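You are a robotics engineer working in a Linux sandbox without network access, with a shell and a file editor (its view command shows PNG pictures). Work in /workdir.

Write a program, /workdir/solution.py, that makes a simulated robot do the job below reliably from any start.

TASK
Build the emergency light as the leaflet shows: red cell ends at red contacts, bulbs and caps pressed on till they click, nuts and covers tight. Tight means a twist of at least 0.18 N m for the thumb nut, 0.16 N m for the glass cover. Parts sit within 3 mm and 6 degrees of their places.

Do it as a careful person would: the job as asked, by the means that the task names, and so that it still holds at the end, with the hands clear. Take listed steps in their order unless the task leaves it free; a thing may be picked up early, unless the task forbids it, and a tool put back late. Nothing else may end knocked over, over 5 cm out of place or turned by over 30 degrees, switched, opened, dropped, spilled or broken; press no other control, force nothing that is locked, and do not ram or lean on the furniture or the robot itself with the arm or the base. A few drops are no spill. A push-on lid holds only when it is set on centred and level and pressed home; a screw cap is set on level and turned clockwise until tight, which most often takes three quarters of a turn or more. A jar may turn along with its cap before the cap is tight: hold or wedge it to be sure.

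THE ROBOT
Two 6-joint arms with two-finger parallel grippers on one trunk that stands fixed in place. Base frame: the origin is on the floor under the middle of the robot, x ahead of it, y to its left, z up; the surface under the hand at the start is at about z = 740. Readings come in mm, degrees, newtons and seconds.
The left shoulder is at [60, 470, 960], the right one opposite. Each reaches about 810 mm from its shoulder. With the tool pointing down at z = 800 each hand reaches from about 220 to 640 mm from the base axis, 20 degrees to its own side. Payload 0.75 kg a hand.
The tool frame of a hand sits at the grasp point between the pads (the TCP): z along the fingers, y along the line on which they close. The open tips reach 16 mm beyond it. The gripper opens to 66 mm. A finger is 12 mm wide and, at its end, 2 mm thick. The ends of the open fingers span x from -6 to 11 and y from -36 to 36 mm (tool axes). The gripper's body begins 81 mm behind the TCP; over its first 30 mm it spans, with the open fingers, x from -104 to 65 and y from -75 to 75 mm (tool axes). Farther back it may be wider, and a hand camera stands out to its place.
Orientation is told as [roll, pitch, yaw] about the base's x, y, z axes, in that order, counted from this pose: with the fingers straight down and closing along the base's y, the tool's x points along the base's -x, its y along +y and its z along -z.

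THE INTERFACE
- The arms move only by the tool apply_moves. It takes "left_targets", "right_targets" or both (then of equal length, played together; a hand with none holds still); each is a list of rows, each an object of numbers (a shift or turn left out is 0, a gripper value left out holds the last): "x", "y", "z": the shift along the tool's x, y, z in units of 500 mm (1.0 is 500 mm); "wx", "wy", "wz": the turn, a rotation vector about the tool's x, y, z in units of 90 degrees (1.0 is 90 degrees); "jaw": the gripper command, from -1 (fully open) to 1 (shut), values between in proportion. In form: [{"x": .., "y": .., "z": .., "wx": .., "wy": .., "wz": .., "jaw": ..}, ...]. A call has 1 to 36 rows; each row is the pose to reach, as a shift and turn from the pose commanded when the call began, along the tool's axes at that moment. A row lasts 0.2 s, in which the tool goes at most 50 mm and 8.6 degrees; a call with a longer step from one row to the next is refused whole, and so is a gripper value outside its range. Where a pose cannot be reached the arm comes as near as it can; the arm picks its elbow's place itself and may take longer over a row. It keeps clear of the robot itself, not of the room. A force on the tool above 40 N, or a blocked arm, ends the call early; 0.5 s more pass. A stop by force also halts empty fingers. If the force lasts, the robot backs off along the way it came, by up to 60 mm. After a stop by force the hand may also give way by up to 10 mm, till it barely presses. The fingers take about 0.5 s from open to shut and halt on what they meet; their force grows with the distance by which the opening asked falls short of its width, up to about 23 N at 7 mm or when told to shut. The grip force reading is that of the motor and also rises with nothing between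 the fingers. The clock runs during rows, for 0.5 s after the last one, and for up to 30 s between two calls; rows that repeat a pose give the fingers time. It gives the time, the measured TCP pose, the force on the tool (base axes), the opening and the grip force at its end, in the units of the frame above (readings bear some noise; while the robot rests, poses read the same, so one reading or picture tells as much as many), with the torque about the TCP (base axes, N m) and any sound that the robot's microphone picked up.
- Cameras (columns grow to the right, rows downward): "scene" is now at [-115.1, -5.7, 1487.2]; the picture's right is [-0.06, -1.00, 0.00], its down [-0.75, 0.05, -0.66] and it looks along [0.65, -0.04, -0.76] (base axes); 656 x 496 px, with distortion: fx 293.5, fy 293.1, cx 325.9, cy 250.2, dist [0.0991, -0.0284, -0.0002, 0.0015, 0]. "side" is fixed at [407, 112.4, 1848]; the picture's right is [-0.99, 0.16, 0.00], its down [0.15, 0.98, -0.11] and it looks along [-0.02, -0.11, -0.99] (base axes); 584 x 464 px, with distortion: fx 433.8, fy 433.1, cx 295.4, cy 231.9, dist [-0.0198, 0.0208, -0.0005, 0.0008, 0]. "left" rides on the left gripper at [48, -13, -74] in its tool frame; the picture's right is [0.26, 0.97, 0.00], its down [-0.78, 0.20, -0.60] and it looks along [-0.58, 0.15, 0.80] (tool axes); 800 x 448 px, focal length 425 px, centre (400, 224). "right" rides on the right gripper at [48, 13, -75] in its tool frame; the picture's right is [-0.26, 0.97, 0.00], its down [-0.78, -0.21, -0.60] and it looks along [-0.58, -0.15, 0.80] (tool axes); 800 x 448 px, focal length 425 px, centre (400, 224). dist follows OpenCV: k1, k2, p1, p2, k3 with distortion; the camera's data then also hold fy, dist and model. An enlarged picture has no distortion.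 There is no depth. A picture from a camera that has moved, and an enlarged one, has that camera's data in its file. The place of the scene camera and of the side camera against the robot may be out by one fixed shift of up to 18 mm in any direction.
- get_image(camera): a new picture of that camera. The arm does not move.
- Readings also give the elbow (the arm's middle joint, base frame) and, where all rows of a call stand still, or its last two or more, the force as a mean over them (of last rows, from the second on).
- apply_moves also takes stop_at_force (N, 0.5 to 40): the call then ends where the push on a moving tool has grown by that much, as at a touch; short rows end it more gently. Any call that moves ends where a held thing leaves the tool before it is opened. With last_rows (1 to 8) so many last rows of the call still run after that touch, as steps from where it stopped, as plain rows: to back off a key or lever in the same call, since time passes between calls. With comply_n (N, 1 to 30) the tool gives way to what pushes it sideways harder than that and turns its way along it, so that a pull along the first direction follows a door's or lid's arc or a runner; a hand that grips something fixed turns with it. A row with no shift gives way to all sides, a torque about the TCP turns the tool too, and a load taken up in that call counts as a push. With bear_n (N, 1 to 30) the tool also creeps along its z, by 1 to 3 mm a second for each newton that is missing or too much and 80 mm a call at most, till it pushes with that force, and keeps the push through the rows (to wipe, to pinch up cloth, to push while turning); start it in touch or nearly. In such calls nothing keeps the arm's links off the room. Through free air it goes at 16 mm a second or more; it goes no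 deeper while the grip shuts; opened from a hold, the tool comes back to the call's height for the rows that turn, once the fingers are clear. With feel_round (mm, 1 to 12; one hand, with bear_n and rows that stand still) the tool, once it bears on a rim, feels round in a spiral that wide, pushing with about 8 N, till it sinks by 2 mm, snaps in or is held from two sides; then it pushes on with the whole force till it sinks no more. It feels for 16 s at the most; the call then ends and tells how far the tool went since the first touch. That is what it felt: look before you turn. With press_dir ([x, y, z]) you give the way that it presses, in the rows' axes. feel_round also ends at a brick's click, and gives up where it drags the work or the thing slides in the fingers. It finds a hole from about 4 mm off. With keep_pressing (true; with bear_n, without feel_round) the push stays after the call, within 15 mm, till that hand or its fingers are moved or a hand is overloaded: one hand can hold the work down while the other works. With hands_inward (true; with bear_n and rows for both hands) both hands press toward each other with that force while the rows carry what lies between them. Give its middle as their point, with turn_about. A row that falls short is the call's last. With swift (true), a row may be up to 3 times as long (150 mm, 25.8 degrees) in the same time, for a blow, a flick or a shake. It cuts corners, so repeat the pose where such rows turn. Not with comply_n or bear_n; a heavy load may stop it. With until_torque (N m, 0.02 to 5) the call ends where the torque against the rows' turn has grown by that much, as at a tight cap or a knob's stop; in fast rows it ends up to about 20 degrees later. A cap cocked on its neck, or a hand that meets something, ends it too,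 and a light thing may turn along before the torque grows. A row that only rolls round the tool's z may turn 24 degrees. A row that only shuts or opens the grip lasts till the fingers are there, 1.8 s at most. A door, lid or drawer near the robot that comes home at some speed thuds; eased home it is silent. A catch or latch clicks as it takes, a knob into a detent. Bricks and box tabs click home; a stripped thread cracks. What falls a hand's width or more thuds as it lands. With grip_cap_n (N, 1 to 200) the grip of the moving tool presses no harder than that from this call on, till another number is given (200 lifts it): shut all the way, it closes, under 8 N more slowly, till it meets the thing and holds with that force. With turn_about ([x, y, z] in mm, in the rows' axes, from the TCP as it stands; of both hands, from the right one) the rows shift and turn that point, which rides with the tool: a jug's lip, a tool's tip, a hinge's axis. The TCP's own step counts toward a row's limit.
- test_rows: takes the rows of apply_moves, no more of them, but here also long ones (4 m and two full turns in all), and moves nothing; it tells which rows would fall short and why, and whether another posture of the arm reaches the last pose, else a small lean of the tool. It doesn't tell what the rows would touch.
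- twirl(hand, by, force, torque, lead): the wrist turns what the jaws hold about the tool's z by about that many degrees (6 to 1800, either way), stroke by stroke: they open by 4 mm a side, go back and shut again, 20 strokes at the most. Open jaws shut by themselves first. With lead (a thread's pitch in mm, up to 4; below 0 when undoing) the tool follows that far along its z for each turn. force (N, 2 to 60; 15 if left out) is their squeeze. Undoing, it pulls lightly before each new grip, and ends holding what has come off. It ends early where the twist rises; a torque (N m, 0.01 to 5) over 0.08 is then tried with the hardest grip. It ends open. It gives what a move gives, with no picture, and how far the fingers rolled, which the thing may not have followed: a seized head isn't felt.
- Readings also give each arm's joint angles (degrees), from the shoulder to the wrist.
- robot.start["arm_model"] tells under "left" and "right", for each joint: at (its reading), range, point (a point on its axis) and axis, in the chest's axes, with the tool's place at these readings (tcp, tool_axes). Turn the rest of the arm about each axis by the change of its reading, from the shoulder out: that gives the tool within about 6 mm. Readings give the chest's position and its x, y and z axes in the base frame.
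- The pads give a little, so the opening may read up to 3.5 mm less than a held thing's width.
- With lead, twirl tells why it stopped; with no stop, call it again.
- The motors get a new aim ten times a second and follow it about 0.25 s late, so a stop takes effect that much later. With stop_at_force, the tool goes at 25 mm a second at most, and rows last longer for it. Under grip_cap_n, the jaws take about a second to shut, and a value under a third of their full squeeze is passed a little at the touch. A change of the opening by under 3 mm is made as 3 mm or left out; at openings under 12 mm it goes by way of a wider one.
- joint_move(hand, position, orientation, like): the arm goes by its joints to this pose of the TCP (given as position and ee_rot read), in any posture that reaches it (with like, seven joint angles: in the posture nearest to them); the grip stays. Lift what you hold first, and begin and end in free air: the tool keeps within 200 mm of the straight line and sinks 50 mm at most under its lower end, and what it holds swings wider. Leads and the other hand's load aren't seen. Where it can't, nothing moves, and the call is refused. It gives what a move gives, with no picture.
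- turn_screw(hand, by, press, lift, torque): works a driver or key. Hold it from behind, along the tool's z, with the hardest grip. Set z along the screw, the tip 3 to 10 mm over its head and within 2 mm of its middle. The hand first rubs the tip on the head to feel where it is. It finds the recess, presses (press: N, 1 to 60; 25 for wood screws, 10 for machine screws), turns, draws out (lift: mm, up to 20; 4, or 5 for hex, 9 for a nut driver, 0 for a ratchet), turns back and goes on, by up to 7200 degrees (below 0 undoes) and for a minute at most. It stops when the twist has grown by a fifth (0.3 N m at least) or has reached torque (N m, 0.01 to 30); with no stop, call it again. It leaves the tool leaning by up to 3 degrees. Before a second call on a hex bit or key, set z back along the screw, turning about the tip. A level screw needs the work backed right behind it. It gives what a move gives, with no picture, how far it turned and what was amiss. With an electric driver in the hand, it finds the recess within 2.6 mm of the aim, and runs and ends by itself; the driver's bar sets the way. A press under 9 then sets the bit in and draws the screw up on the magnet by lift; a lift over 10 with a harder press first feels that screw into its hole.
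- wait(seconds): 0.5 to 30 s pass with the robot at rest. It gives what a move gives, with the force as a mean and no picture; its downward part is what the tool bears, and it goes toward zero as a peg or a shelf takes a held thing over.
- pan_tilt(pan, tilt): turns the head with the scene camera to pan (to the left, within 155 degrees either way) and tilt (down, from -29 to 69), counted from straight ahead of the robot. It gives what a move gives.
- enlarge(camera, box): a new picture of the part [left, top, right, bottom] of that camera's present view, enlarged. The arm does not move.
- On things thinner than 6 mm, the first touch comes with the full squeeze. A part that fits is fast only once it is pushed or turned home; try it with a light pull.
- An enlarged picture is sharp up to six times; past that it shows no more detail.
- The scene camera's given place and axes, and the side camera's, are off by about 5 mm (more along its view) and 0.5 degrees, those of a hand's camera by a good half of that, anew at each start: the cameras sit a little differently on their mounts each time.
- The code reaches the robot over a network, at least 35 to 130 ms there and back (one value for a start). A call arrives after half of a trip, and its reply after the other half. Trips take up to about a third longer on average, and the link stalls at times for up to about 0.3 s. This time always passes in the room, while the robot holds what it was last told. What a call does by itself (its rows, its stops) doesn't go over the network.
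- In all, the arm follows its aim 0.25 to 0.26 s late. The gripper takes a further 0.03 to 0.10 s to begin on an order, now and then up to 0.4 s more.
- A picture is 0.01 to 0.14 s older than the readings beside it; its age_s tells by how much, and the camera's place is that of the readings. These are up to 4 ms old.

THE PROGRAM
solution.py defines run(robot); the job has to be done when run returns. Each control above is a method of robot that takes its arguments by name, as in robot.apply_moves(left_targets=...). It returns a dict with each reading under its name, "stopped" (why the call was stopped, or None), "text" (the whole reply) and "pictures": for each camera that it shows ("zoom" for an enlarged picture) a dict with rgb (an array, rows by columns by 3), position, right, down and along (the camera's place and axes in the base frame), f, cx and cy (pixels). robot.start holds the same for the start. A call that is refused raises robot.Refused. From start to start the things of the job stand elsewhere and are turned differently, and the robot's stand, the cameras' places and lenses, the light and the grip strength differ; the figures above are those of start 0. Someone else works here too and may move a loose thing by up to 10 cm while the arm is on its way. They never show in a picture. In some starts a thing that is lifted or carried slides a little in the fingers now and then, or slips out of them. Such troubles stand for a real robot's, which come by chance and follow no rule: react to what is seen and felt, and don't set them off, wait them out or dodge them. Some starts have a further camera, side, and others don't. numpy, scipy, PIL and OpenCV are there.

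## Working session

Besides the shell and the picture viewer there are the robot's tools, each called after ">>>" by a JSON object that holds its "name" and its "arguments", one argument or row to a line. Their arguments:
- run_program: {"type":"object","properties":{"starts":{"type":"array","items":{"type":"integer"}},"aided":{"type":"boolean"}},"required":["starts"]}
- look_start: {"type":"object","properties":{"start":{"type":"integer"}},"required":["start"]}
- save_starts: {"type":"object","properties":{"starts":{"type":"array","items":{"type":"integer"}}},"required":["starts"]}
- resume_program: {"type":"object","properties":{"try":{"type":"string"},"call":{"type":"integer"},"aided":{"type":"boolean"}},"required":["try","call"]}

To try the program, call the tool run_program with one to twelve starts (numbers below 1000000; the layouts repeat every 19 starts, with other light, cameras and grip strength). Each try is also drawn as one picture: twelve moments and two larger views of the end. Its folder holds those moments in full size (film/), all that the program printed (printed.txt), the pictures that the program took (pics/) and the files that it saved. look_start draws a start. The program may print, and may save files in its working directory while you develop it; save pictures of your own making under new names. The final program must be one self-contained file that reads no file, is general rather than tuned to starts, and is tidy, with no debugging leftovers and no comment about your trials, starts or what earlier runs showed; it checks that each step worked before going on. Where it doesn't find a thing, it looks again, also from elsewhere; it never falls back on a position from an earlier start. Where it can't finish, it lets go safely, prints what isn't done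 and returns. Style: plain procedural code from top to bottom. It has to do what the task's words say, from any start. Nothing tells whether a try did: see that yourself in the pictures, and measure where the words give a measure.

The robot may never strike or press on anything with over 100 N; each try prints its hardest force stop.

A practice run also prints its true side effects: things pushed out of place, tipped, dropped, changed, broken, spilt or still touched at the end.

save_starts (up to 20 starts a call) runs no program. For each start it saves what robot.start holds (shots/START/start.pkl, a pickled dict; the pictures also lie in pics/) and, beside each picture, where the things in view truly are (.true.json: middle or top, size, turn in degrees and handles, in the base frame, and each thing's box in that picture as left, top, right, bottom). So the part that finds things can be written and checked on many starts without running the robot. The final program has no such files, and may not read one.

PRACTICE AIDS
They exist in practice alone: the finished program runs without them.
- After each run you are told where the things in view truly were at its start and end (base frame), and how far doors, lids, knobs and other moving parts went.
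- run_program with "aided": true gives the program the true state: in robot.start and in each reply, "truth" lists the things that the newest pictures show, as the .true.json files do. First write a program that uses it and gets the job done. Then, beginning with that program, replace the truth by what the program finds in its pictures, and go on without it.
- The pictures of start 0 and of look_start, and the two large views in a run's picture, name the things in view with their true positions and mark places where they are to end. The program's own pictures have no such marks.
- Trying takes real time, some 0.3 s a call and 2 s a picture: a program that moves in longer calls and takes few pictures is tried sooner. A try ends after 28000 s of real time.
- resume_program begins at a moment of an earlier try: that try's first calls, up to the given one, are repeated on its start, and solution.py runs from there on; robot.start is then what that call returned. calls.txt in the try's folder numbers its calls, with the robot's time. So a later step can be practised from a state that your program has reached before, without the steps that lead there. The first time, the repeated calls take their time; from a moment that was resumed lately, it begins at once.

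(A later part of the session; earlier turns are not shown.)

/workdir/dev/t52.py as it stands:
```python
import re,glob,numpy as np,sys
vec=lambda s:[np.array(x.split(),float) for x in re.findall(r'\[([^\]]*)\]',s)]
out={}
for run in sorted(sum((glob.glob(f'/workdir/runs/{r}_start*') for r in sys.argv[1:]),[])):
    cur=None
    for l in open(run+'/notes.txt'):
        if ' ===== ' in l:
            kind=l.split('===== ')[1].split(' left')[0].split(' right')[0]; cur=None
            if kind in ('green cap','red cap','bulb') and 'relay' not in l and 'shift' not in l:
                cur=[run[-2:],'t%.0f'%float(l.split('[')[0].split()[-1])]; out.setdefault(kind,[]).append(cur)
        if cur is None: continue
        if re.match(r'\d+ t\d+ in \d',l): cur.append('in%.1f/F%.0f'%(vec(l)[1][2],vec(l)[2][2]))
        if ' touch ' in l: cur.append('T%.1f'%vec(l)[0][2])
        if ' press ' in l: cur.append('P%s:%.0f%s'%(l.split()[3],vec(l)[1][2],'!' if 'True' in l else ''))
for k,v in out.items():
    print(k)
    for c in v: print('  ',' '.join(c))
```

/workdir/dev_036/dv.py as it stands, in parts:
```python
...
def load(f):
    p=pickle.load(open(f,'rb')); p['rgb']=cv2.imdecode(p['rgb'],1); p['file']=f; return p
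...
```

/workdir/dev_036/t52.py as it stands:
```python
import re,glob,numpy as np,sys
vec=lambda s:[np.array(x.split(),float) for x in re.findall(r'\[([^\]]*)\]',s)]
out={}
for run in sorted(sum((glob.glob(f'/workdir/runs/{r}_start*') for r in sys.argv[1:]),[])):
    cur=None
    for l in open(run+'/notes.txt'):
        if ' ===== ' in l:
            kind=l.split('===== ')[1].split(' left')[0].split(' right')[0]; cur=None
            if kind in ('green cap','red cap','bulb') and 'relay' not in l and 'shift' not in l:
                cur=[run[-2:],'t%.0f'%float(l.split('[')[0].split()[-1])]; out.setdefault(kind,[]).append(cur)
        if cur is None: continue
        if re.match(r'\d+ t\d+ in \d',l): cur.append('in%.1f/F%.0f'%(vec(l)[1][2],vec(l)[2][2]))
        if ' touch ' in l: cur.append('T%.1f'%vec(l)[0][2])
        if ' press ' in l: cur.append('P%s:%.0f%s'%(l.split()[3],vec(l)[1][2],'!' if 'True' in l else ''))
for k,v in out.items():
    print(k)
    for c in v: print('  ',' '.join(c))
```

```bash
cd /workdir; awk '/CHECKPOINT cell/,/CHECKPOINT surge/' runs/038_start34/notes.txt | grep '=====\|hover\|closed\|TROUB' | cut -d' ' -f1,3- | cut -c1-125; grep -h ' ground ' runs/038_*/notes.txt | cut -d' ' -f3- | tr '\n' ';'; echo; python dev/t52.py 038; python - <<'E'
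import pickle,glob
p=pickle.load(open(sorted(glob.glob('/workdir/runs/038_start50/p03*.pkl'))[0],'rb')); print(p['truth'][:2])
E
```

```text
52 ===== cell left shift 0.46 0.00 [514.9 125.3] [494.9 175.3] [36.0 37.7 87.5 5.0 56.4 -54.9]
57 closed 3.90 4 [0.4 0.1 0.2 -0.0 0.2 -0.0] 33.20
66 ===== cell left  2.01 0.00 [429.6 470.8] [501.5 212.2] [28.2 45.6 75.4 5.3 60.8 19.6]
68 hover cell 0.90 [1.1 2.9 -6.6 0.0 0.0 -1.3]
71 closed 16.80 18 [0.3 -1.3 -0.1 0.2 -0.2 -0.3] 32.50
84 ===== cell left  2.30 0.00 [563.2 337.8] [495.1 179.9] [31.5 47.5 71.6 5.5 62.5 22.8]
87 hover cell 0.97 [0.6 1.7 -4.1 0.1 -0.0 0.2]
90 closed 16.50 18 [-0.0 -1.2 0.5 0.0 0.1 0.1] 33.00
103 ===== cell left  2.87 8.00 [633.9 453.1] [507.8 244.6] [25.4 39.4 88.1 2.6 46.5 18.5]
106 hover cell 0.97 [-4.8 1.5 -0.4 0.0 0.1 -0.5]
112 closed 16.80 18 [0.6 0.1 0.2 0.1 -0.1 0.4] 32.80
115 TROUBLE something has slipped out of the left hand
125 ===== cell left  3.24 8.00 [632.0 411.2] [507.8 244.6] [25.4 39.4 88.1 2.6 46.5 18.5]
127 hover cell 0.97 [-4.7 1.3 -0.8 0.0 0.0 -0.4]
131 closed 16.80 18 [1.0 0.3 0.1 -0.2 -0.1 0.2] 32.80
145 ===== cell left shift 0.63 0.00 [490.9 160.5] [510.9 230.5] [28.3 34.6 93.6 5.4 53.5 -70.2]
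151 closed 3.90 4 [-0.5 -0.4 -0.0 -0.1 -0.1 -0.2] 33.20
164 ===== cell left  4.45 0.00 [624.7 452.8] [503.8 209.8] [28.5 45.3 76.0 5.3 60.4 -166.6]
167 hover cell 0.97 [-5.1 1.2 -1.1 0.0 0.0 -0.5]
170 closed 24.40 18 [0.1 -0.8 1.6 -0.0 -0.2 -0.1] 32.70
170 TROUBLE the left hand has no proper hold of the cell
180 ===== cell left  5.93 0.00 [624.6 452.6] [503.8 209.8] [28.5 45.3 76.0 5.3 60.4 -166.6]
182 hover cell 0.95 [-4.9 1.2 -0.6 0.0 0.1 -0.5]
187 closed 24.40 18 [-0.6 1.0 -1.3 -0.3 0.1 0.4] 32.70
187 TROUBLE the left hand has no proper hold of the cell
197 ===== cell left  7.02 0.00 [624.2 453.3] [503.8 209.8] [28.5 45.3 76.0 5.3 60.4 -166.6]
199 hover cell 0.96 [-5.0 1.2 -1.1 0.0 0.1 0.1]
203 closed 24.40 18 [0.0 -1.1 0.6 -0.0 -0.2 -0.1] 33.00
203 TROUBLE the left hand has no proper hold of the cell
213 ===== cell left  8.12 0.00 [624.1 452.8] [503.8 209.8] [28.5 45.3 76.0 5.3 60.4 -166.6]
215 hover cell 0.97 [-5.2 1.3 -0.9 0.0 0.1 -0.1]
219 closed 24.40 18 [0.5 1.4 0.8 0.0 -0.2 -0.2] 33.00
219 TROUBLE the left hand has no proper hold of the cell
229 ===== cell left  9.22 0.00 [624.4 455.5] [503.8 209.8] [28.5 45.3 76.0 5.3 60.4 -166.6]
231 hover cell 0.96 [-5.1 1.3 -1.2 0.0 0.0 -0.8]
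235 closed 24.40 18 [0.3 -0.2 1.0 0.0 0.4 -0.0] 33.20
235 TROUBLE the left hand has no proper hold of the cell
245 ===== cell left  9.83 8.00 [625.2 455.6] [503.8 209.8] [27.7 52.1 63.0 6.9 74.6 12.1]
247 hover cell 0.86 [-6.5 0.6 -2.1 -0.0 -0.1 -0.7]
252 closed 24.10 18 [-0.5 -1.1 -1.3 -0.1 0.1 0.0] 32.70
252 TROUBLE the left hand has no proper hold of the cell
262 ===== cell left  4.85 0.00 [627.9 461.1] [503.8 209.8] [28.4 46.2 74.3 5.3 61.3 13.3]
264 hover cell 0.62 [-14.3 -1.6 -0.3 -0.0 -0.0 -8.8]
264 ===== cell left  3.82 0.00 [613.6 459.5] [503.8 209.8] [28.5 45.3 76.0 5.3 60.4 -166.6]
266 hover cell 0.73 [6.6 -0.8 1.0 -0.0 -0.0 0.7]
269 closed 16.50 18 [1.2 -0.1 1.3 -0.0 -0.3 -0.1] 32.80
ground 0.57 [-7.6 17.7 11.5];ground 0.56 [-13.0 19.9 14.5];ground 0.06 [-0.2 -1.6 12.1];ground -0.47 [3.0 -8.9 11.0];ground 0.12 [0.9 -1.1 18.7];ground -0.51 [-1.8 2.5 11.6];ground 3.14 [-8.7 24.2 14.4];ground 2.26 [-1.6 5.4 14.2];ground -0.10 [-3.7 -4.7 19.5];ground 0.42 [-5.8 -6.8 16.1];ground 1.04 [-0.8 -2.9 15.0];ground -0.28 [-8.6 16.5 13.2];ground 0.70 [-3.7 6.9 9.1];
green cap
   34 t0 in0.5/F5 P7:9 P12:15!
   38 t0 in-0.4/F8 P7:15!
   50 t24 in-0.3/F6 P7:10 P12:11!
   51 t24 in0.5/F5
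   55 t0 in-0.1/F8 P7:12!
red cap
   34 t16 in1.0/F8 P7:13!
   38 t0 in0.9/F8 P7:12!
   50 t24 in1.4/F10 P7:8!
   51 t16 in4.1/F10 in-0.0/F9
   55 t24 in2.0/F9 P7:10!
bulb
   34 t8 in0.7/F9 P7:14 P12:16!
   34 t24 in6.4/F13 in6.1/F14 in2.3/F13 P7:9 P12:13!
   38 t24 in1.1/F7 P7:12 P12:17!
   38 t0 in-0.4/F7 P7:14 P12:16!
   50 t24 in1.5/F10 P7:11 P12:13 P17:15 P22:17!
   50 t0 in0.3/F9 P7:13 P12:17!
   51 t8 in0.4/F11 P7:16 P12:16!
   51 t8 in0.5/F7 P7:11 P12:17 P17:18!
   55 t8
   55 t16 in0.9/F6 P7:12 P12:17 P17:18!
   55 t0 in-0.2/F9 P7:13 P12:17!
[{'name': 'emergency light housing', 'centre': [450.0, 161.0, 770.0], 'size': [284.0, 120.0, 60.0], 'yaw': -98.0, 'tilt': 0, 'foot_top_z': [740.0, 800.0]}, {'name': 'battery cell', 'centre': [457.0, 213.0, 761.0], 'size': [65.0, 18.0, 18.0], 'yaw': 172.0, 'tilt': 0, 'foot_top_z': [752.0, 770.0]}]
```

```bash
cd /workdir; ls dev | head -100; wc -l dev/p?_*.py; cat dev/mk.sh; ls runs | tail -20
```

```text
all0.py
all1.py
base0.py
dv.py
e1.py
e10.py
e11.py
e12.py
e13.py
e14.py
e15.py
e16.py
e17.py
e18.py
e19.py
e2.py
e20.py
e21.py
e3.py
e4.py
e5.py
e6.py
e7.py
e8.py
e9.py
ed.py
full.py
h5.py
harness.py
jl.py
kin.py
mk.sh
models0.py
mv.py
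nt.sh
p1_robot.py
p2_vision.py
p3_shapes.py
p4_find.py
p5_room.py
p6_calib.py
p7_plan.py
p8_handle.py
p9_job.py
pv.py
sh.py
t1.py
t10.py
t11.py
t12.py
t13.py
t14.py
t15.py
t16.py
t17.py
t18.py
t19.py
t2.py
t20.py
t21.py
t22.py
t23.py
t24.py
t25.py
t26.py
t27.py
t28.py
t29.py
t3.py
t30.py
t31.py
t32.py
t33.py
t34.py
t35.py
t36.py
t37.py
t38.py
t39.py
t4.py
t40.py
t41.py
t42.py
t43.py
t44.py
t45.py
t46.py
t47.py
t48.py
t49.py
t5.py
t50.py
t51.py
t52.py
t53.py
t54.py
t55.py
t6.py
t7.py
t8.py
  322 dev/p1_robot.py
  231 dev/p2_vision.py
   70 dev/p3_shapes.py
  166 dev/p4_find.py
  145 dev/p5_room.py
  202 dev/p6_calib.py
  253 dev/p7_plan.py
  387 dev/p8_handle.py
  151 dev/p9_job.py
 1927 total
cd /workdir; cat dev/p[0-9]_*.py dev/harness.py dev/$1.py > solution.py; python -m pyflakes solution.py 2>/dev/null | head; python -c "import ast;ast.parse(open('/workdir/solution.py').read())"
036_start47
036_start48
037_start38
037_start41
037_start45
037_start49
037_start50
037_start51
037_start52
037_start53
037_start54
037_start55
037_start56
037_start57
038_start34
038_start38
038_start41
038_start50
038_start51
038_start55
```

```bash
cd /workdir; cat dev/p1_*.py dev/p2_*.py
```

```text
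from itertools import islice

import cv2
import numpy as np
from scipy.optimize import least_squares
from scipy.spatial.transform import Rotation as Rot

# ---------------------------------------------------------------- poses and kinematics

HANDS = ('left', 'right')
SIDE = {'left': 1.0, 'right': -1.0}
SHOULDER = {hand: np.array([60.0, 470.0 * SIDE[hand], 960.0]) for hand in HANDS}
UPPER_ARM, FOREARM, PALM, ELBOW_BEND = 305.83, 300.05, 199.7, 11.22
TABLE_Z = 740.0
UP = np.array([0.0, 0.0, 1.0])
FINGERS_DOWN = np.diag([-1.0, 1.0, -1.0])

world = {}
arms = {hand: {} for hand in HANDS}


class Trouble(Exception):
    """A step has not worked."""


def turn(x=0.0, y=0.0, z=0.0):
    """The rotation matrix of a rotation vector in degrees."""
    return cv2.Rodrigues(np.radians([float(x), float(y), float(z)]))[0]


def turn_of(R):
    return Rot.from_matrix(R).as_rotvec(degrees=True)


def frame(R=np.eye(3), p=(0, 0, 0)):
    T = np.eye(4)
    T[:3, :3], T[:3, 3] = R, p
    return T


def level(x, y, z, yaw=0.0):
    return frame(turn(z=yaw), (x, y, z))


def heading(T):
    return np.degrees(np.arctan2(T[1, 0] - T[0, 1], T[0, 0] + T[1, 1]))


def inverse(T):
    return frame(T[:3, :3].T, -T[:3, :3].T @ T[:3, 3])


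def carry(T, points):
    return np.asarray(points, float) @ T[:3, :3].T + T[:3, 3]


def nudged(T, change):
    """A pose shifted (mm) and turned (degrees) along and about the base's axes."""
    return frame(turn(*change[3:]) @ T[:3, :3], T[:3, 3] + change[:3])


def shifted(T, shift):
    return frame(T[:3, :3], T[:3, 3] + shift)


def gap_between(T, other):
    """The change that nudges the other pose into T."""
    return np.r_[T[:3, 3] - other[:3, 3], turn_of(T[:3, :3] @ other[:3, :3].T)]


def forward(hand, q):
    s = SIDE[hand]
    swing = turn(z=-s * q[0])
    upper, fore = swing @ turn(y=q[1] + ELBOW_BEND), swing @ turn(y=q[1] + q[2])
    R = fore @ turn(z=-s * q[3]) @ turn(y=q[4]) @ turn(z=-s * q[5])
    return frame(R, SHOULDER[hand] + upper[:, 2] * UPPER_ARM + fore[:, 2] * FOREARM + R[:, 2] * PALM)


def backward(hand, T):
    s = SIDE[hand]
    wrist = T[:3, 3] - T[:3, 2] * PALM - SHOULDER[hand]
    bend = np.arccos(np.clip((wrist @ wrist - UPPER_ARM ** 2 - FOREARM ** 2) / (2 * UPPER_ARM * FOREARM), -1, 1))
    swing = np.arctan2(wrist[1], wrist[0])
    lean = np.arctan2(np.hypot(*wrist[:2]), wrist[2]) - np.arctan2(FOREARM * np.sin(bend), UPPER_ARM + FOREARM * np.cos(bend))
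    M = (turn(z=np.degrees(swing)) @ turn(y=np.degrees(lean + bend))).T @ T[:3, :3]
    q = [-s * swing, lean, bend, -s * np.arctan2(M[1, 2], M[0, 2]), np.arccos(np.clip(M[2, 2], -1, 1)), -s * np.arctan2(M[2, 1], -M[2, 0])]
    return np.degrees(q) + (0, -ELBOW_BEND, ELBOW_BEND, 0, 0, 0)


def levers(hand, q, point=(0, 0, 0)):
    """How a point that rides with the tool shifts and turns for one degree of each joint."""
    ride = frame(p=point)
    return np.array([gap_between(forward(hand, q + 0.01 * e) @ ride, forward(hand, q) @ ride) / 0.01 for e in np.eye(6)]).T


def true_pose(hand, q, trim=None):
    """Where the tool truly is at these joint readings. The trim holds six joint offsets and a shift of the shoulder."""
    trim = arms[hand]['trim'] if trim is None else trim
    return shifted(forward(hand, q + trim[:6]), trim[6:9])


def camera_mount(hand, trim=None):
    trim = arms[hand]['trim'] if trim is None else trim
    return nudged(arms[hand]['mount'], trim[9:])


def joints_for(hand, T):
    trim = arms[hand]['trim']
    return backward(hand, shifted(T, -trim[6:9])) - trim[:6]


def reachable(hand, T):
    q = joints_for(hand, T)
    return bool((q > (-100, -40, 30, -85, 12, -168)).all() and (q < (100, 69, 160, 85, 120, 168)).all())


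# ---------------------------------------------------------------- moving the arms

STIFFNESS = np.array([0.75, 4.6, 4.0, 1.36, 0.65, 0.18])  # N m for each degree that a joint stays off its aim


def ask(control, **arguments):
    try:
        reply = getattr(world['robot'], control)(**arguments)
    except world['robot'].Refused as refusal:
        raise Trouble(f'the robot refused a call ({refusal})')
    if 'left_position' in reply:
        take_reading(reply)
    return reply


def take_reading(reply):
    """Notes the joint readings, made finer by the reading of the tool's pose, and any click."""
    world['reading'] = reply
    world['clicks'] += 'snap' in str(reply.get('heard'))
    weight = np.array([0.5, 0.5, 0.5, 1, 1, 1])
    for hand in HANDS:
        q = np.delete(reply[hand + '_joint angles'], 2)
        J = levers(hand, q) * weight[:, None]
        arms[hand]['q'] = q + np.linalg.solve(J.T @ J + np.eye(6), J.T @ (gap_between(read_pose(hand), forward(hand, q)) * weight))


def read_pose(hand):
    angles = world['reading'][hand + '_ee_rot']
    return frame(Rot.from_euler('xyz', angles, degrees=True).as_matrix() @ FINGERS_DOWN, world['reading'][hand + '_position'])


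def joints(hand):
    return arms[hand]['q']


def tool(hand):
    return true_pose(hand, joints(hand))


def opening(hand):
    return world['reading'][hand + '_finger_gap']


def play_of(hand, q):
    """By how much each joint stays off its aim when it turns up and when it turns down: sag, less or plus friction."""
    outward = forward(hand, q)[:3, 2] @ turn(z=-SIDE[hand] * q[0])[:, 0]
    elbow_load = np.sin(np.radians(q[1] + q[2])) + 0.4 * outward
    shoulder_load = np.sin(np.radians(q[1] + ELBOW_BEND)) + 0.7 * elbow_load
    return (np.array([-0.15, 0.2 * shoulder_load, 0.0, -0.1, -0.24, -0.15]),
            np.array([0.15, 1.4 * shoulder_load, 0.9 * elbow_load, 0.1, 0.16, 0.15]))


def resting_aim(hand):
    """The aim under which no joint is about to slip either way."""
    return joints(hand) - np.mean(play_of(hand, joints(hand)), 0)


def infer_aim(hand, before):
    """In free air a joint rests within its play, and at its edge if it has just turned. That keeps the noted aim true."""
    q = joints(hand)
    rising, falling = play_of(hand, q)
    lag = np.clip(q - arms[hand]['aim'], rising, falling)
    moved = np.clip((np.abs(q - before) - 0.1) / 0.4, 0, 0.8)
    arms[hand]['aim'] = q - lag - (np.where(q > before, rising, falling) - lag) * moved


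def send(hand, rows, aim, gap=None, **options):
    """Plays rows that end at the given aim; gives the reply."""
    if gap is not None:
        rows = [dict(row, jaw=float(np.clip(1 - gap / 33, -1, 1))) for row in rows]
    reply = ask('apply_moves', **{hand + '_targets': rows}, **options)
    astray = reply['stopped'] or 'out of reach' in reply['text'] or 'bear_n' in options
    arms[hand]['aim'] = joints(hand) if astray else np.array(aim)
    if 'left the tool' in str(reply['stopped']):
        raise Trouble(f'something has slipped out of the {hand} hand')
    return reply


def play(hand, path, gap=None, **options):
    """Sends the arm's aim through a list of joint angles."""
    steps = [inverse(forward(hand, arms[hand]['aim'])) @ forward(hand, q) for q in path]
    rows = [dict(zip(('x', 'y', 'z', 'wx', 'wy', 'wz'), np.r_[T[:3, 3] / 500, turn_of(T[:3, :3]) / 90].tolist())) for T in steps]
    return send(hand, rows, path[-1], gap, **options)


def joint_path(hand, last, stride):
    """Even steps from the present aim to another one, the last of them twice."""
    first = arms[hand]['aim']
    count = rows_needed(hand, first, last, stride)
    return [first + (last - first) * (i + 1) / count for i in range(count)] + [last]


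def rows_needed(hand, first, last, stride):
    poses = [forward(hand, first + (last - first) * s) for s in np.linspace(0, 1, 9)]
    steps = np.array([gap_between(a, b) for a, b in zip(poses, poses[1:])])
    return int(8 * max(np.linalg.norm(steps[:, :3], axis=1).max() / stride, np.linalg.norm(steps[:, 3:], axis=1).max() / 8)) + 1


def stagger(hand, goal, gap):
    """Turns shoulder and elbow by turns, the one that lifts the hand first, so that their friction doesn't add up."""
    first = joints(hand)
    count = int(np.abs(goal - first)[1:3].max() / 2.5) + 1
    step = (goal - first) / count
    lead = 1 if step[1] < step[2] else 2
    for i in range(count):
        for joint, q in ((lead, first + step * i + (np.eye(6)[lead] - np.eye(6)[4]) * step[lead]), (3 - lead, first + step * (i + 1))):
            lag = np.where(np.where(np.isin(range(6), (1, 2)), step[joint], step) > 0, *play_of(hand, q))
            if play(hand, joint_path(hand, q - lag, 10), gap)['stopped']:
                raise Trouble(f'the {hand} hand was stopped')


def follow(hand, path, goal, gap):
    """Plays a path. The friction of a stretched arm can pass for a push and stop it; then it goes on more gently."""
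    for i in range(0, len(path), 36):
        if play(hand, path[i:i + 36], gap)['stopped']:
            note('STOP', joints(hand), goal, np.array(world['reading'][hand + '_wrist_force']))
            return stagger(hand, goal, gap)


def travel(hand, T, gap=None):
    """A long move through free air, joint by joint."""
    goal, before = joints_for(hand, T), joints(hand)
    follow(hand, joint_path(hand, goal - np.where(goal > before, *play_of(hand, goal)), 42), goal, gap)
    infer_aim(hand, before)


def slide(hand, T, gap=None, stride=20.0, free=True):
    """A short straight move that takes up the play of each joint as it goes. Unless free, it may end in touch."""
    before = now = joints(hand)
    start = tool(hand)
    change = gap_between(T, start)
    count = min(int(max(np.linalg.norm(change[:3]) / stride, np.linalg.norm(change[3:]) / 5)) + 1, 35)
    path, lag = [], now - arms[hand]['aim']
    for i in range(count):
        q = joints_for(hand, nudged(start, change * (i + 1) / count))
        lag = lag + (np.where(q > now, *play_of(hand, q)) - lag) * np.clip(np.abs(q - now) / 0.15, 0, 0.9)
        path.append(q - lag)
        now = q
    follow(hand, path + path[-1:], now, gap)
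    if free:
        infer_aim(hand, before)


def settle(hand, T, within, tries):
    """Corrects the tool's place until the readings say that it is there."""
    for _ in range(tries):
        if np.linalg.norm(gap_between(T, tool(hand)) * (1, 1, 0.6, 1, 1, 1)) < within:
            return
        slide(hand, T)


def lead(hand, q, point, force):
    """By how much each joint's aim has to be set off for a point of the tool to push with that force."""
    return force @ np.degrees(levers(hand, q + arms[hand]['trim'][:6], point)[:3]) / 1000 / STIFFNESS


def tow(hand, T):
    """Drags the held thing over the table, taking some of its weight. While it lags the pull grows, up to a limit."""
    pull, way = 5.0, gap_between(T, tool(hand))[:2]
    for _ in range(45):
        before, miss = tool(hand), gap_between(T, tool(hand))[:3] * (1, 1, 0)
        distance = np.linalg.norm(miss)
        if miss[:2] @ way < 6 * np.linalg.norm(way) or pull > 13:
            return
        q = joints_for(hand, shifted(T, -miss * max(1 - 10 / distance, 0)))
        aim = q - np.where(q > joints(hand), *play_of(hand, q)) + lead(hand, q, (0, 0, 0), pull * miss / distance + 3 * UP)
        stopped = play(hand, joint_path(hand, aim, 15))['stopped']
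        note('tow', miss, pull, np.array(world['reading'][hand + '_wrist_force']), gap_between(tool(hand), T)[2:], bool(stopped))
        pull += np.clip((8 - np.linalg.norm(gap_between(tool(hand), before)[:2])) / 5, -1.5, 1.5)


def bear_down(hand, q, point, force):
    """Presses straight down from a posture with a point of the tool."""
    rising, falling = play_of(hand, q)
    aim = q - np.where(np.isin(range(6), (1, 2)), rising, (rising + falling) / 2) + lead(hand, q, point, -force * UP)
    play(hand, joint_path(hand, aim, 6) + [aim])


def relax(hand):
    play(hand, joint_path(hand, resting_aim(hand), 15))


def roll(hand, by, step, sink=0.0, **options):
    """Rolls the tool clockwise by so many degrees, while it sinks along its axis."""
    shares = np.linspace(0, 1, int(abs(by) / step) + 2)[1:]
    aim = backward(hand, forward(hand, arms[hand]['aim']) @ frame(p=sink * UP)) - np.eye(6)[5] * SIDE[hand] * by
    return send(hand, [dict(wz=by * share / 90, z=sink * share / 500) for share in shares.tolist()], aim, **options)


def set_jaws(hand, gap):
    play(hand, [arms[hand]['aim']] * 3, gap)
    return opening(hand)


def wake(robot):
    """Reads how the cameras sit on the hands; they are trimmed later."""
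    world.update(robot=robot, scene=robot.start['pictures']['scene'], scene_shift=np.zeros(3), things=[], clicks=0, slides=[], misses=[], failed=[])
    take_reading(robot.start)
    for hand in HANDS:
        picture = robot.start['pictures'][hand]
        arms[hand].update(trim=np.zeros(15), mount=inverse(read_pose(hand)) @ camera_pose(picture), aim=resting_aim(hand), held=None)


def camera_pose(picture):
    axes = np.c_[picture['right'], picture['down'], picture['along']]
    return frame(Rot.from_matrix(axes).as_matrix(), picture['position'])


# ---------------------------------------------------------------- fitting shapes to pictures

# Materials, with their usual colours on a face that looks up and on one that looks sideways.
TABLE, ORANGE, FLOOR, BLACK, RED, GREEN, BLUE, STEEL, BRASS, WHITE, YELLOW, GLASS, MIRROR, SHADE, HIDDEN = range(15)
COLOURS = np.array([
    [(75, 130, 175), (60, 105, 145)], [(225, 165, 55), (150, 98, 30)], [(175, 175, 172), (120, 120, 118)],
    [(42, 42, 42), (24, 24, 26)], [(205, 48, 42), (150, 32, 28)], [(50, 160, 65), (35, 115, 45)],
    [(48, 72, 175), (22, 38, 105)], [(200, 200, 205), (120, 115, 110)], [(225, 185, 70), (105, 95, 30)],
    [(215, 215, 210), (150, 152, 152)], [(215, 195, 50), (150, 135, 35)], [(75, 88, 85), (60, 70, 68)],
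    [(70, 115, 160), (70, 115, 160)], [(40, 50, 60), (40, 55, 72)], [(30, 30, 30), (30, 30, 30)]], np.float32)


def box(material, x, y, z0, z1, half_x, half_y):
    return (0, x, y, z0, z1, half_x, half_y, material)


def tube(material, x, y, z0, z1, outer, inner=0.0):
    return (1, x, y, z0, z1, outer, inner, material)


def features(rgb):
    """Brightness and two hues, such that exposure shifts only the first."""
    c = np.log(np.asarray(rgb, np.float32) + 14)
    return np.stack([c.mean(-1) * 0.8, c[..., 0] - c[..., 1], c[..., 1] - c[..., 2]], -1)


def table_gain(rgb):
    """How bright a picture is, and how it is tinged, judged by the blue table top."""
    small = rgb[::4, ::4].reshape(-1, 3).astype(float) + 1
    red, green, blue = small.T
    table = small[(blue > 70) & (blue > 1.12 * green) & (green > 1.2 * red) & (blue < 1.75 * green) & (green < 2.6 * red)]
    if len(table) < 150:
        return np.ones(3)
    gain = np.median(table[table[:, 1] >= np.percentile(table[:, 1], 30)], 0) / COLOURS[TABLE, 0]
    return gain[1] * (gain / gain[1]) ** 0.5


def make_view(rgb, T, f, centre, gain=None):
    """A picture with its camera and the tints that the materials have in its light."""
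    gain = table_gain(rgb) if gain is None else gain
    return dict(T=T, f=f, c=np.array(centre, float), rgb=rgb, tint=features(rgb), gain=gain,
                tints=features(np.minimum(COLOURS * gain, 252)), blind=[], margin=5, plain=0.0)


def project(view, points):
    local = carry(inverse(view['T']), points)
    return local[..., :2] / np.maximum(local[..., 2:], 1.0) * view['f'] + view['c']


def rays(view, pixels):
    flat = (np.asarray(pixels, float) - view['c']) / view['f']
    return np.concatenate([flat, np.ones(flat.shape[:-1] + (1,))], -1) @ view['T'][:3, :3].T


def on_level(view, pixels, z):
    """The points at height z that the pixels show."""
    D, eye = rays(view, pixels), view['T'][:3, 3]
    return eye + D * (z - eye[2]) / np.minimum(D[..., 2:], -0.05)


def cast(view, things, pixels):
    """What the given pixels show of things = [(solids, pose)]: depth, material, side face or not, thing."""
    D0 = rays(view, pixels)
    depth = np.full(len(D0), np.inf)
    material, side, owner = np.full(len(D0), TABLE), np.zeros(len(D0), int), np.full(len(D0), -1)
    for number, (solids, T) in enumerate(things):
        eye, D = carry(inverse(T), view['T'][:3, 3]), D0 @ T[:3, :3] + 1e-12
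        flat = D[:, 0] ** 2 + D[:, 1] ** 2
        for is_round, x, y, z0, z1, a, b, stuff in solids:
            ox, oy = eye[0] - x, eye[1] - y
            ta, tb = (z0 - eye[2]) / D[:, 2], (z1 - eye[2]) / D[:, 2]
            cap_in, cap_out = np.minimum(ta, tb), np.maximum(ta, tb)
            if is_round:
                mid = -(ox * D[:, 0] + oy * D[:, 1]) / flat
                miss = ox * ox + oy * oy - mid * mid * flat
                half = np.sqrt(np.maximum(a * a - miss, 0) / flat)
                wall_in, wall_out = mid - half, mid + half
            else:
                cx, cy = -ox / D[:, 0], -oy / D[:, 1]
                hx, hy = a / np.abs(D[:, 0]), b / np.abs(D[:, 1])
                wall_in, wall_out = np.maximum(cx - hx, cy - hy), np.minimum(cx + hx, cy + hy)
            t, out = np.maximum(cap_in, wall_in), np.minimum(cap_out, wall_out)
            if is_round and b > 0:
                half = np.sqrt(np.maximum(b * b - miss, 0) / flat)
                t = np.where(np.abs(t - mid) < half, mid + half, t)
            hit = (t < out) & (t > 0) & (t < depth)
            depth[hit], material[hit], owner[hit] = t[hit], int(stuff), number
            side[hit] = t[hit] > cap_in[hit]
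    for hull in view['blind']:
        edge = np.roll(hull, -1, 0) - hull
        offset = pixels[:, None, :] - hull
        inside = (edge[:, 0] * offset[..., 1] - edge[:, 1] * offset[..., 0] > -view['margin'] * np.linalg.norm(edge, axis=1)).all(1)
        material[inside] = HIDDEN
    height, width = view['tint'].shape[:2]
    material[(pixels < 2).any(1) | (pixels[:, 0] > width - 3) | (pixels[:, 1] > height - 3)] = HIDDEN
    return depth, material, side, owner


def outline(solids, eye, step):
    """Points on the edges and round silhouettes of the solids, with their tangents."""
    points, tangents, recipe = [], [], []
    def line(a, b, k):
        a, b = np.array(a, float), np.array(b, float)
        n = int(np.linalg.norm(b - a) / step + 0.6)
        if n:
            points.append(a + np.outer((np.arange(n) + 0.5) / n, b - a))
            tangents.append(np.tile((b - a) / np.linalg.norm(b - a), (n, 1)))
            recipe.append(np.full(n, k))
    for k, (is_round, x, y, z0, z1, a, b, _) in enumerate(solids):
        levels = (z0, z1) if z1 - z0 > 0.3 else (z1,)
        if is_round:
            for radius in (a, b) if b > 0 else (a,):
                n = max(10, int(6.3 * radius / step))
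                c, s = np.cos(np.arange(n) * 2 * np.pi / n), np.sin(np.arange(n) * 2 * np.pi / n)
                for z in levels:
                    points.append(np.c_[x + radius * c, y + radius * s, np.full(n, z)])
                    tangents.append(np.c_[-s, c, np.zeros(n)])
                    recipe.append(np.full(n, k))
            away = np.hypot(eye[0] - x, eye[1] - y)
            for sign in (-1, 1) if away > a else ():
                angle = np.arctan2(eye[1] - y, eye[0] - x) + sign * np.arccos(a / away)
                px, py = x + a * np.cos(angle), y + a * np.sin(angle)
                line((px, py, z0), (px, py, z1), k)
        else:
            corners = [(x - a, y - b), (x + a, y - b), (x + a, y + b), (x - a, y + b)]
            for first, second in zip(corners, corners[1:] + corners[:1]):
                line(first + (z0,), first + (z1,), k)
                for z in levels:
                    line(first + (z,), second + (z,), k)
    return np.concatenate(points), np.concatenate(tangents), np.concatenate(recipe)


def visible_edges(view, solids, T, others, spacing=6.0):
    """The edge points of a thing that the view shows, their normals in the picture and the colours on their two sides."""
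    eye = carry(inverse(T), view['T'][:3, 3])
    points, tangents, recipe = outline(solids, eye, spacing * np.linalg.norm(eye) / view['f'])
    pixels = project(view, carry(T, points))
    keep = ((pixels > 0) & (pixels < view['tint'].shape[1::-1])).all(1)
    points, tangents, pixels, recipe = points[keep], tangents[keep], pixels[keep], recipe[keep]
    along = project(view, carry(T, points + 0.1 * tangents)) - pixels
    normals = along[:, ::-1] * (1, -1) / (np.linalg.norm(along, axis=1)[:, None] + 1e-9)
    probes = np.concatenate([pixels + d * normals for d in (-0.15, 0.15, -2.0, 2.0)])
    depth, material, side, _ = (a.reshape(4, -1) for a in cast(view, [(solids, T)] + list(others), probes))
    own = carry(inverse(view['T']), carry(T, points))[:, 2]
    slack = 1.0 + 3.5 * solids[recipe, 0] * np.abs(tangents[:, 2])
    keep = (np.abs(depth[:2] - own).min(0) < slack) & (depth[:2].min(0) > own - slack) & (material != HIDDEN).all(0)
    keep &= (material[0] != material[1]) & (material[:2] == material[2:]).all(0)
    keep &= np.linalg.norm(along, axis=1) > 0.03 * view['f'] / own
    return points[keep], normals[keep], view['tints'][material[2], side[2]][keep], view['tints'][material[3], side[3]][keep], recipe[keep]


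def sample(image, pixels):
    return cv2.remap(image, pixels.astype(np.float32), None, cv2.INTER_LINEAR, borderMode=cv2.BORDER_REPLICATE)


def edge_strength(before, after, tint_a, tint_b):
    """From 0 to 1: how much the colours on two sides of a place look like the edge between two tints.

    Shadows and glints upset brightness, so a clear change of hue counts by itself too.
    """
    best = 0
    for weight in np.float32([(1, 1, 1), (0.12, 1, 1)]):
        wanted, step = (tint_b - tint_a) * weight, (after - before) * weight
        size = np.maximum(np.linalg.norm(wanted, axis=-1), 0.25)
        rise = np.maximum((step * wanted).sum(-1), 0) / size
        best = np.maximum(best, np.tanh(rise / size * 1.6) * (rise / (np.linalg.norm(step, axis=-1) + 0.03)) ** 2)
    stray = (((before - tint_a) * (0.5, 1, 1)) ** 2 + ((after - tint_b) * (0.5, 1, 1)) ** 2).sum(-1)
    return best * np.exp(-stray * 0.9)


def find_edges(view, pixels, normals, tint_a, tint_b, reach):
    """Looks across each expected edge for the real one; gives its offset in pixels and its strength."""
    offsets = np.arange(-reach - 3, reach + 3.1, 0.5)
    along = normals[:, None, ::-1] * (1, -1)
    line = pixels[:, None] + normals[:, None] * offsets[:, None]
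    strip = sum(sample(view['rgb'], line + d * along).astype(np.float32) for d in (-1.2, 0, 1.2)) / 3
    tint = features(strip)
    strength = edge_strength(tint[:, :-8], tint[:, 8:], tint_a[:, None], tint_b[:, None])
    strength = np.maximum(strength, view['plain'] * np.tanh(((tint[:, 8:] - tint[:, :-8]) ** 2).sum(-1) / 0.1))
    slope = np.linalg.norm(strip[:, 6:-2] - strip[:, 2:-6], axis=-1)
    offsets = offsets[4:-4]
    peak = (slope[:, 1:-1] >= slope[:, :-2]) & (slope[:, 1:-1] > slope[:, 2:])
    score = peak * strength[:, 1:-1] * np.exp(-0.5 * (offsets[1:-1] / (1.3 * reach)) ** 2)
    row, best = np.arange(len(pixels)), score.argmax(1) + 1
    low, top, high = slope[row, best - 1], slope[row, best], slope[row, best + 1]
    shift = np.clip(0.5 * (high - low) / np.maximum(2 * top - low - high, 1e-6), -0.5, 0.5)
    return offsets[best] + 0.5 * shift, strength[row, best] * peak[row, best - 1]


def shift_search(view, solids, T, others, reach, stride, most=200):
    """Slides the expected edges over the picture, up to reach pixels; gives the best match and the pose for it."""
    points, normals, tint_a, tint_b, _ = visible_edges(view, solids, T, others, 4.0)
    if len(points) < 8:
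        return 0.0, T
    pick = np.linspace(0, len(points) - 1, min(len(points), most)).astype(int)
    pixels, gap = project(view, carry(T, points[pick])), normals[pick] * (0.8 + 0.6 * stride)
    line = np.arange(-reach, reach + 0.1, stride)
    shifts = np.stack(np.meshgrid(line, line), -1).reshape(-1, 1, 2)
    before, after = sample(view['tint'], pixels - gap + shifts), sample(view['tint'], pixels + gap + shifts)
    score = edge_strength(before, after, tint_a[pick], tint_b[pick]).mean(1)
    middle = carry(T, points[pick].mean(0))
    moved = on_level(view, project(view, middle) + shifts[score.argmax(), 0], middle[2])
    return float(score.max()), shifted(T, moved - middle)


def fit(views, solids, T, others=(), spread=(20, 20, 20, 5, 5, 5), reaches=(12, 6, 3), prior=None, spacing=5.0):
    """Moves a shape till its edges lie on those in the views; gives the pose, the share of edges found and how well they fix it."""
    prior, spread = T if prior is None else prior, np.array(spread, float)
    for reach in reaches:
        found = []
        for view in views:
            points, normals, tint_a, tint_b, _ = visible_edges(view, solids, T, others, spacing)
            if len(points):
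                pixels = project(view, carry(T, points))
                offset, strength = find_edges(view, pixels, normals, tint_a, tint_b, reach)
                found.append((view, points, normals, (pixels * normals).sum(1) + offset, strength))
        if sum(len(f[1]) for f in found) < 12:
            return prior, 0.0, np.zeros((6, 6))
        strength = np.concatenate([f[4] for f in found])

        def misfit(pose):
            return np.concatenate([(project(v, carry(pose, p)) * n).sum(1) - at for v, p, n, at, _ in found])
        for scale in np.geomspace(reach * 0.6, max(0.7, reach * 0.15), 5):
            miss = misfit(T)
            J = np.stack([(misfit(nudged(T, 0.01 * e)) - miss) / 0.01 for e in np.eye(6)], 1)
            weight = strength / (1 + (miss / scale) ** 2) ** 2 / (3 * scale) ** 2
            firmness = J.T * weight @ J
            T = nudged(T, -np.linalg.solve(firmness + np.diag(spread ** -2), J.T * weight @ miss + gap_between(T, prior) / spread ** 2))
    return T, float(np.sum((np.abs(misfit(T)) < 1.5) & (strength > 0.15)) / (len(strength) + 4)), firmness
```

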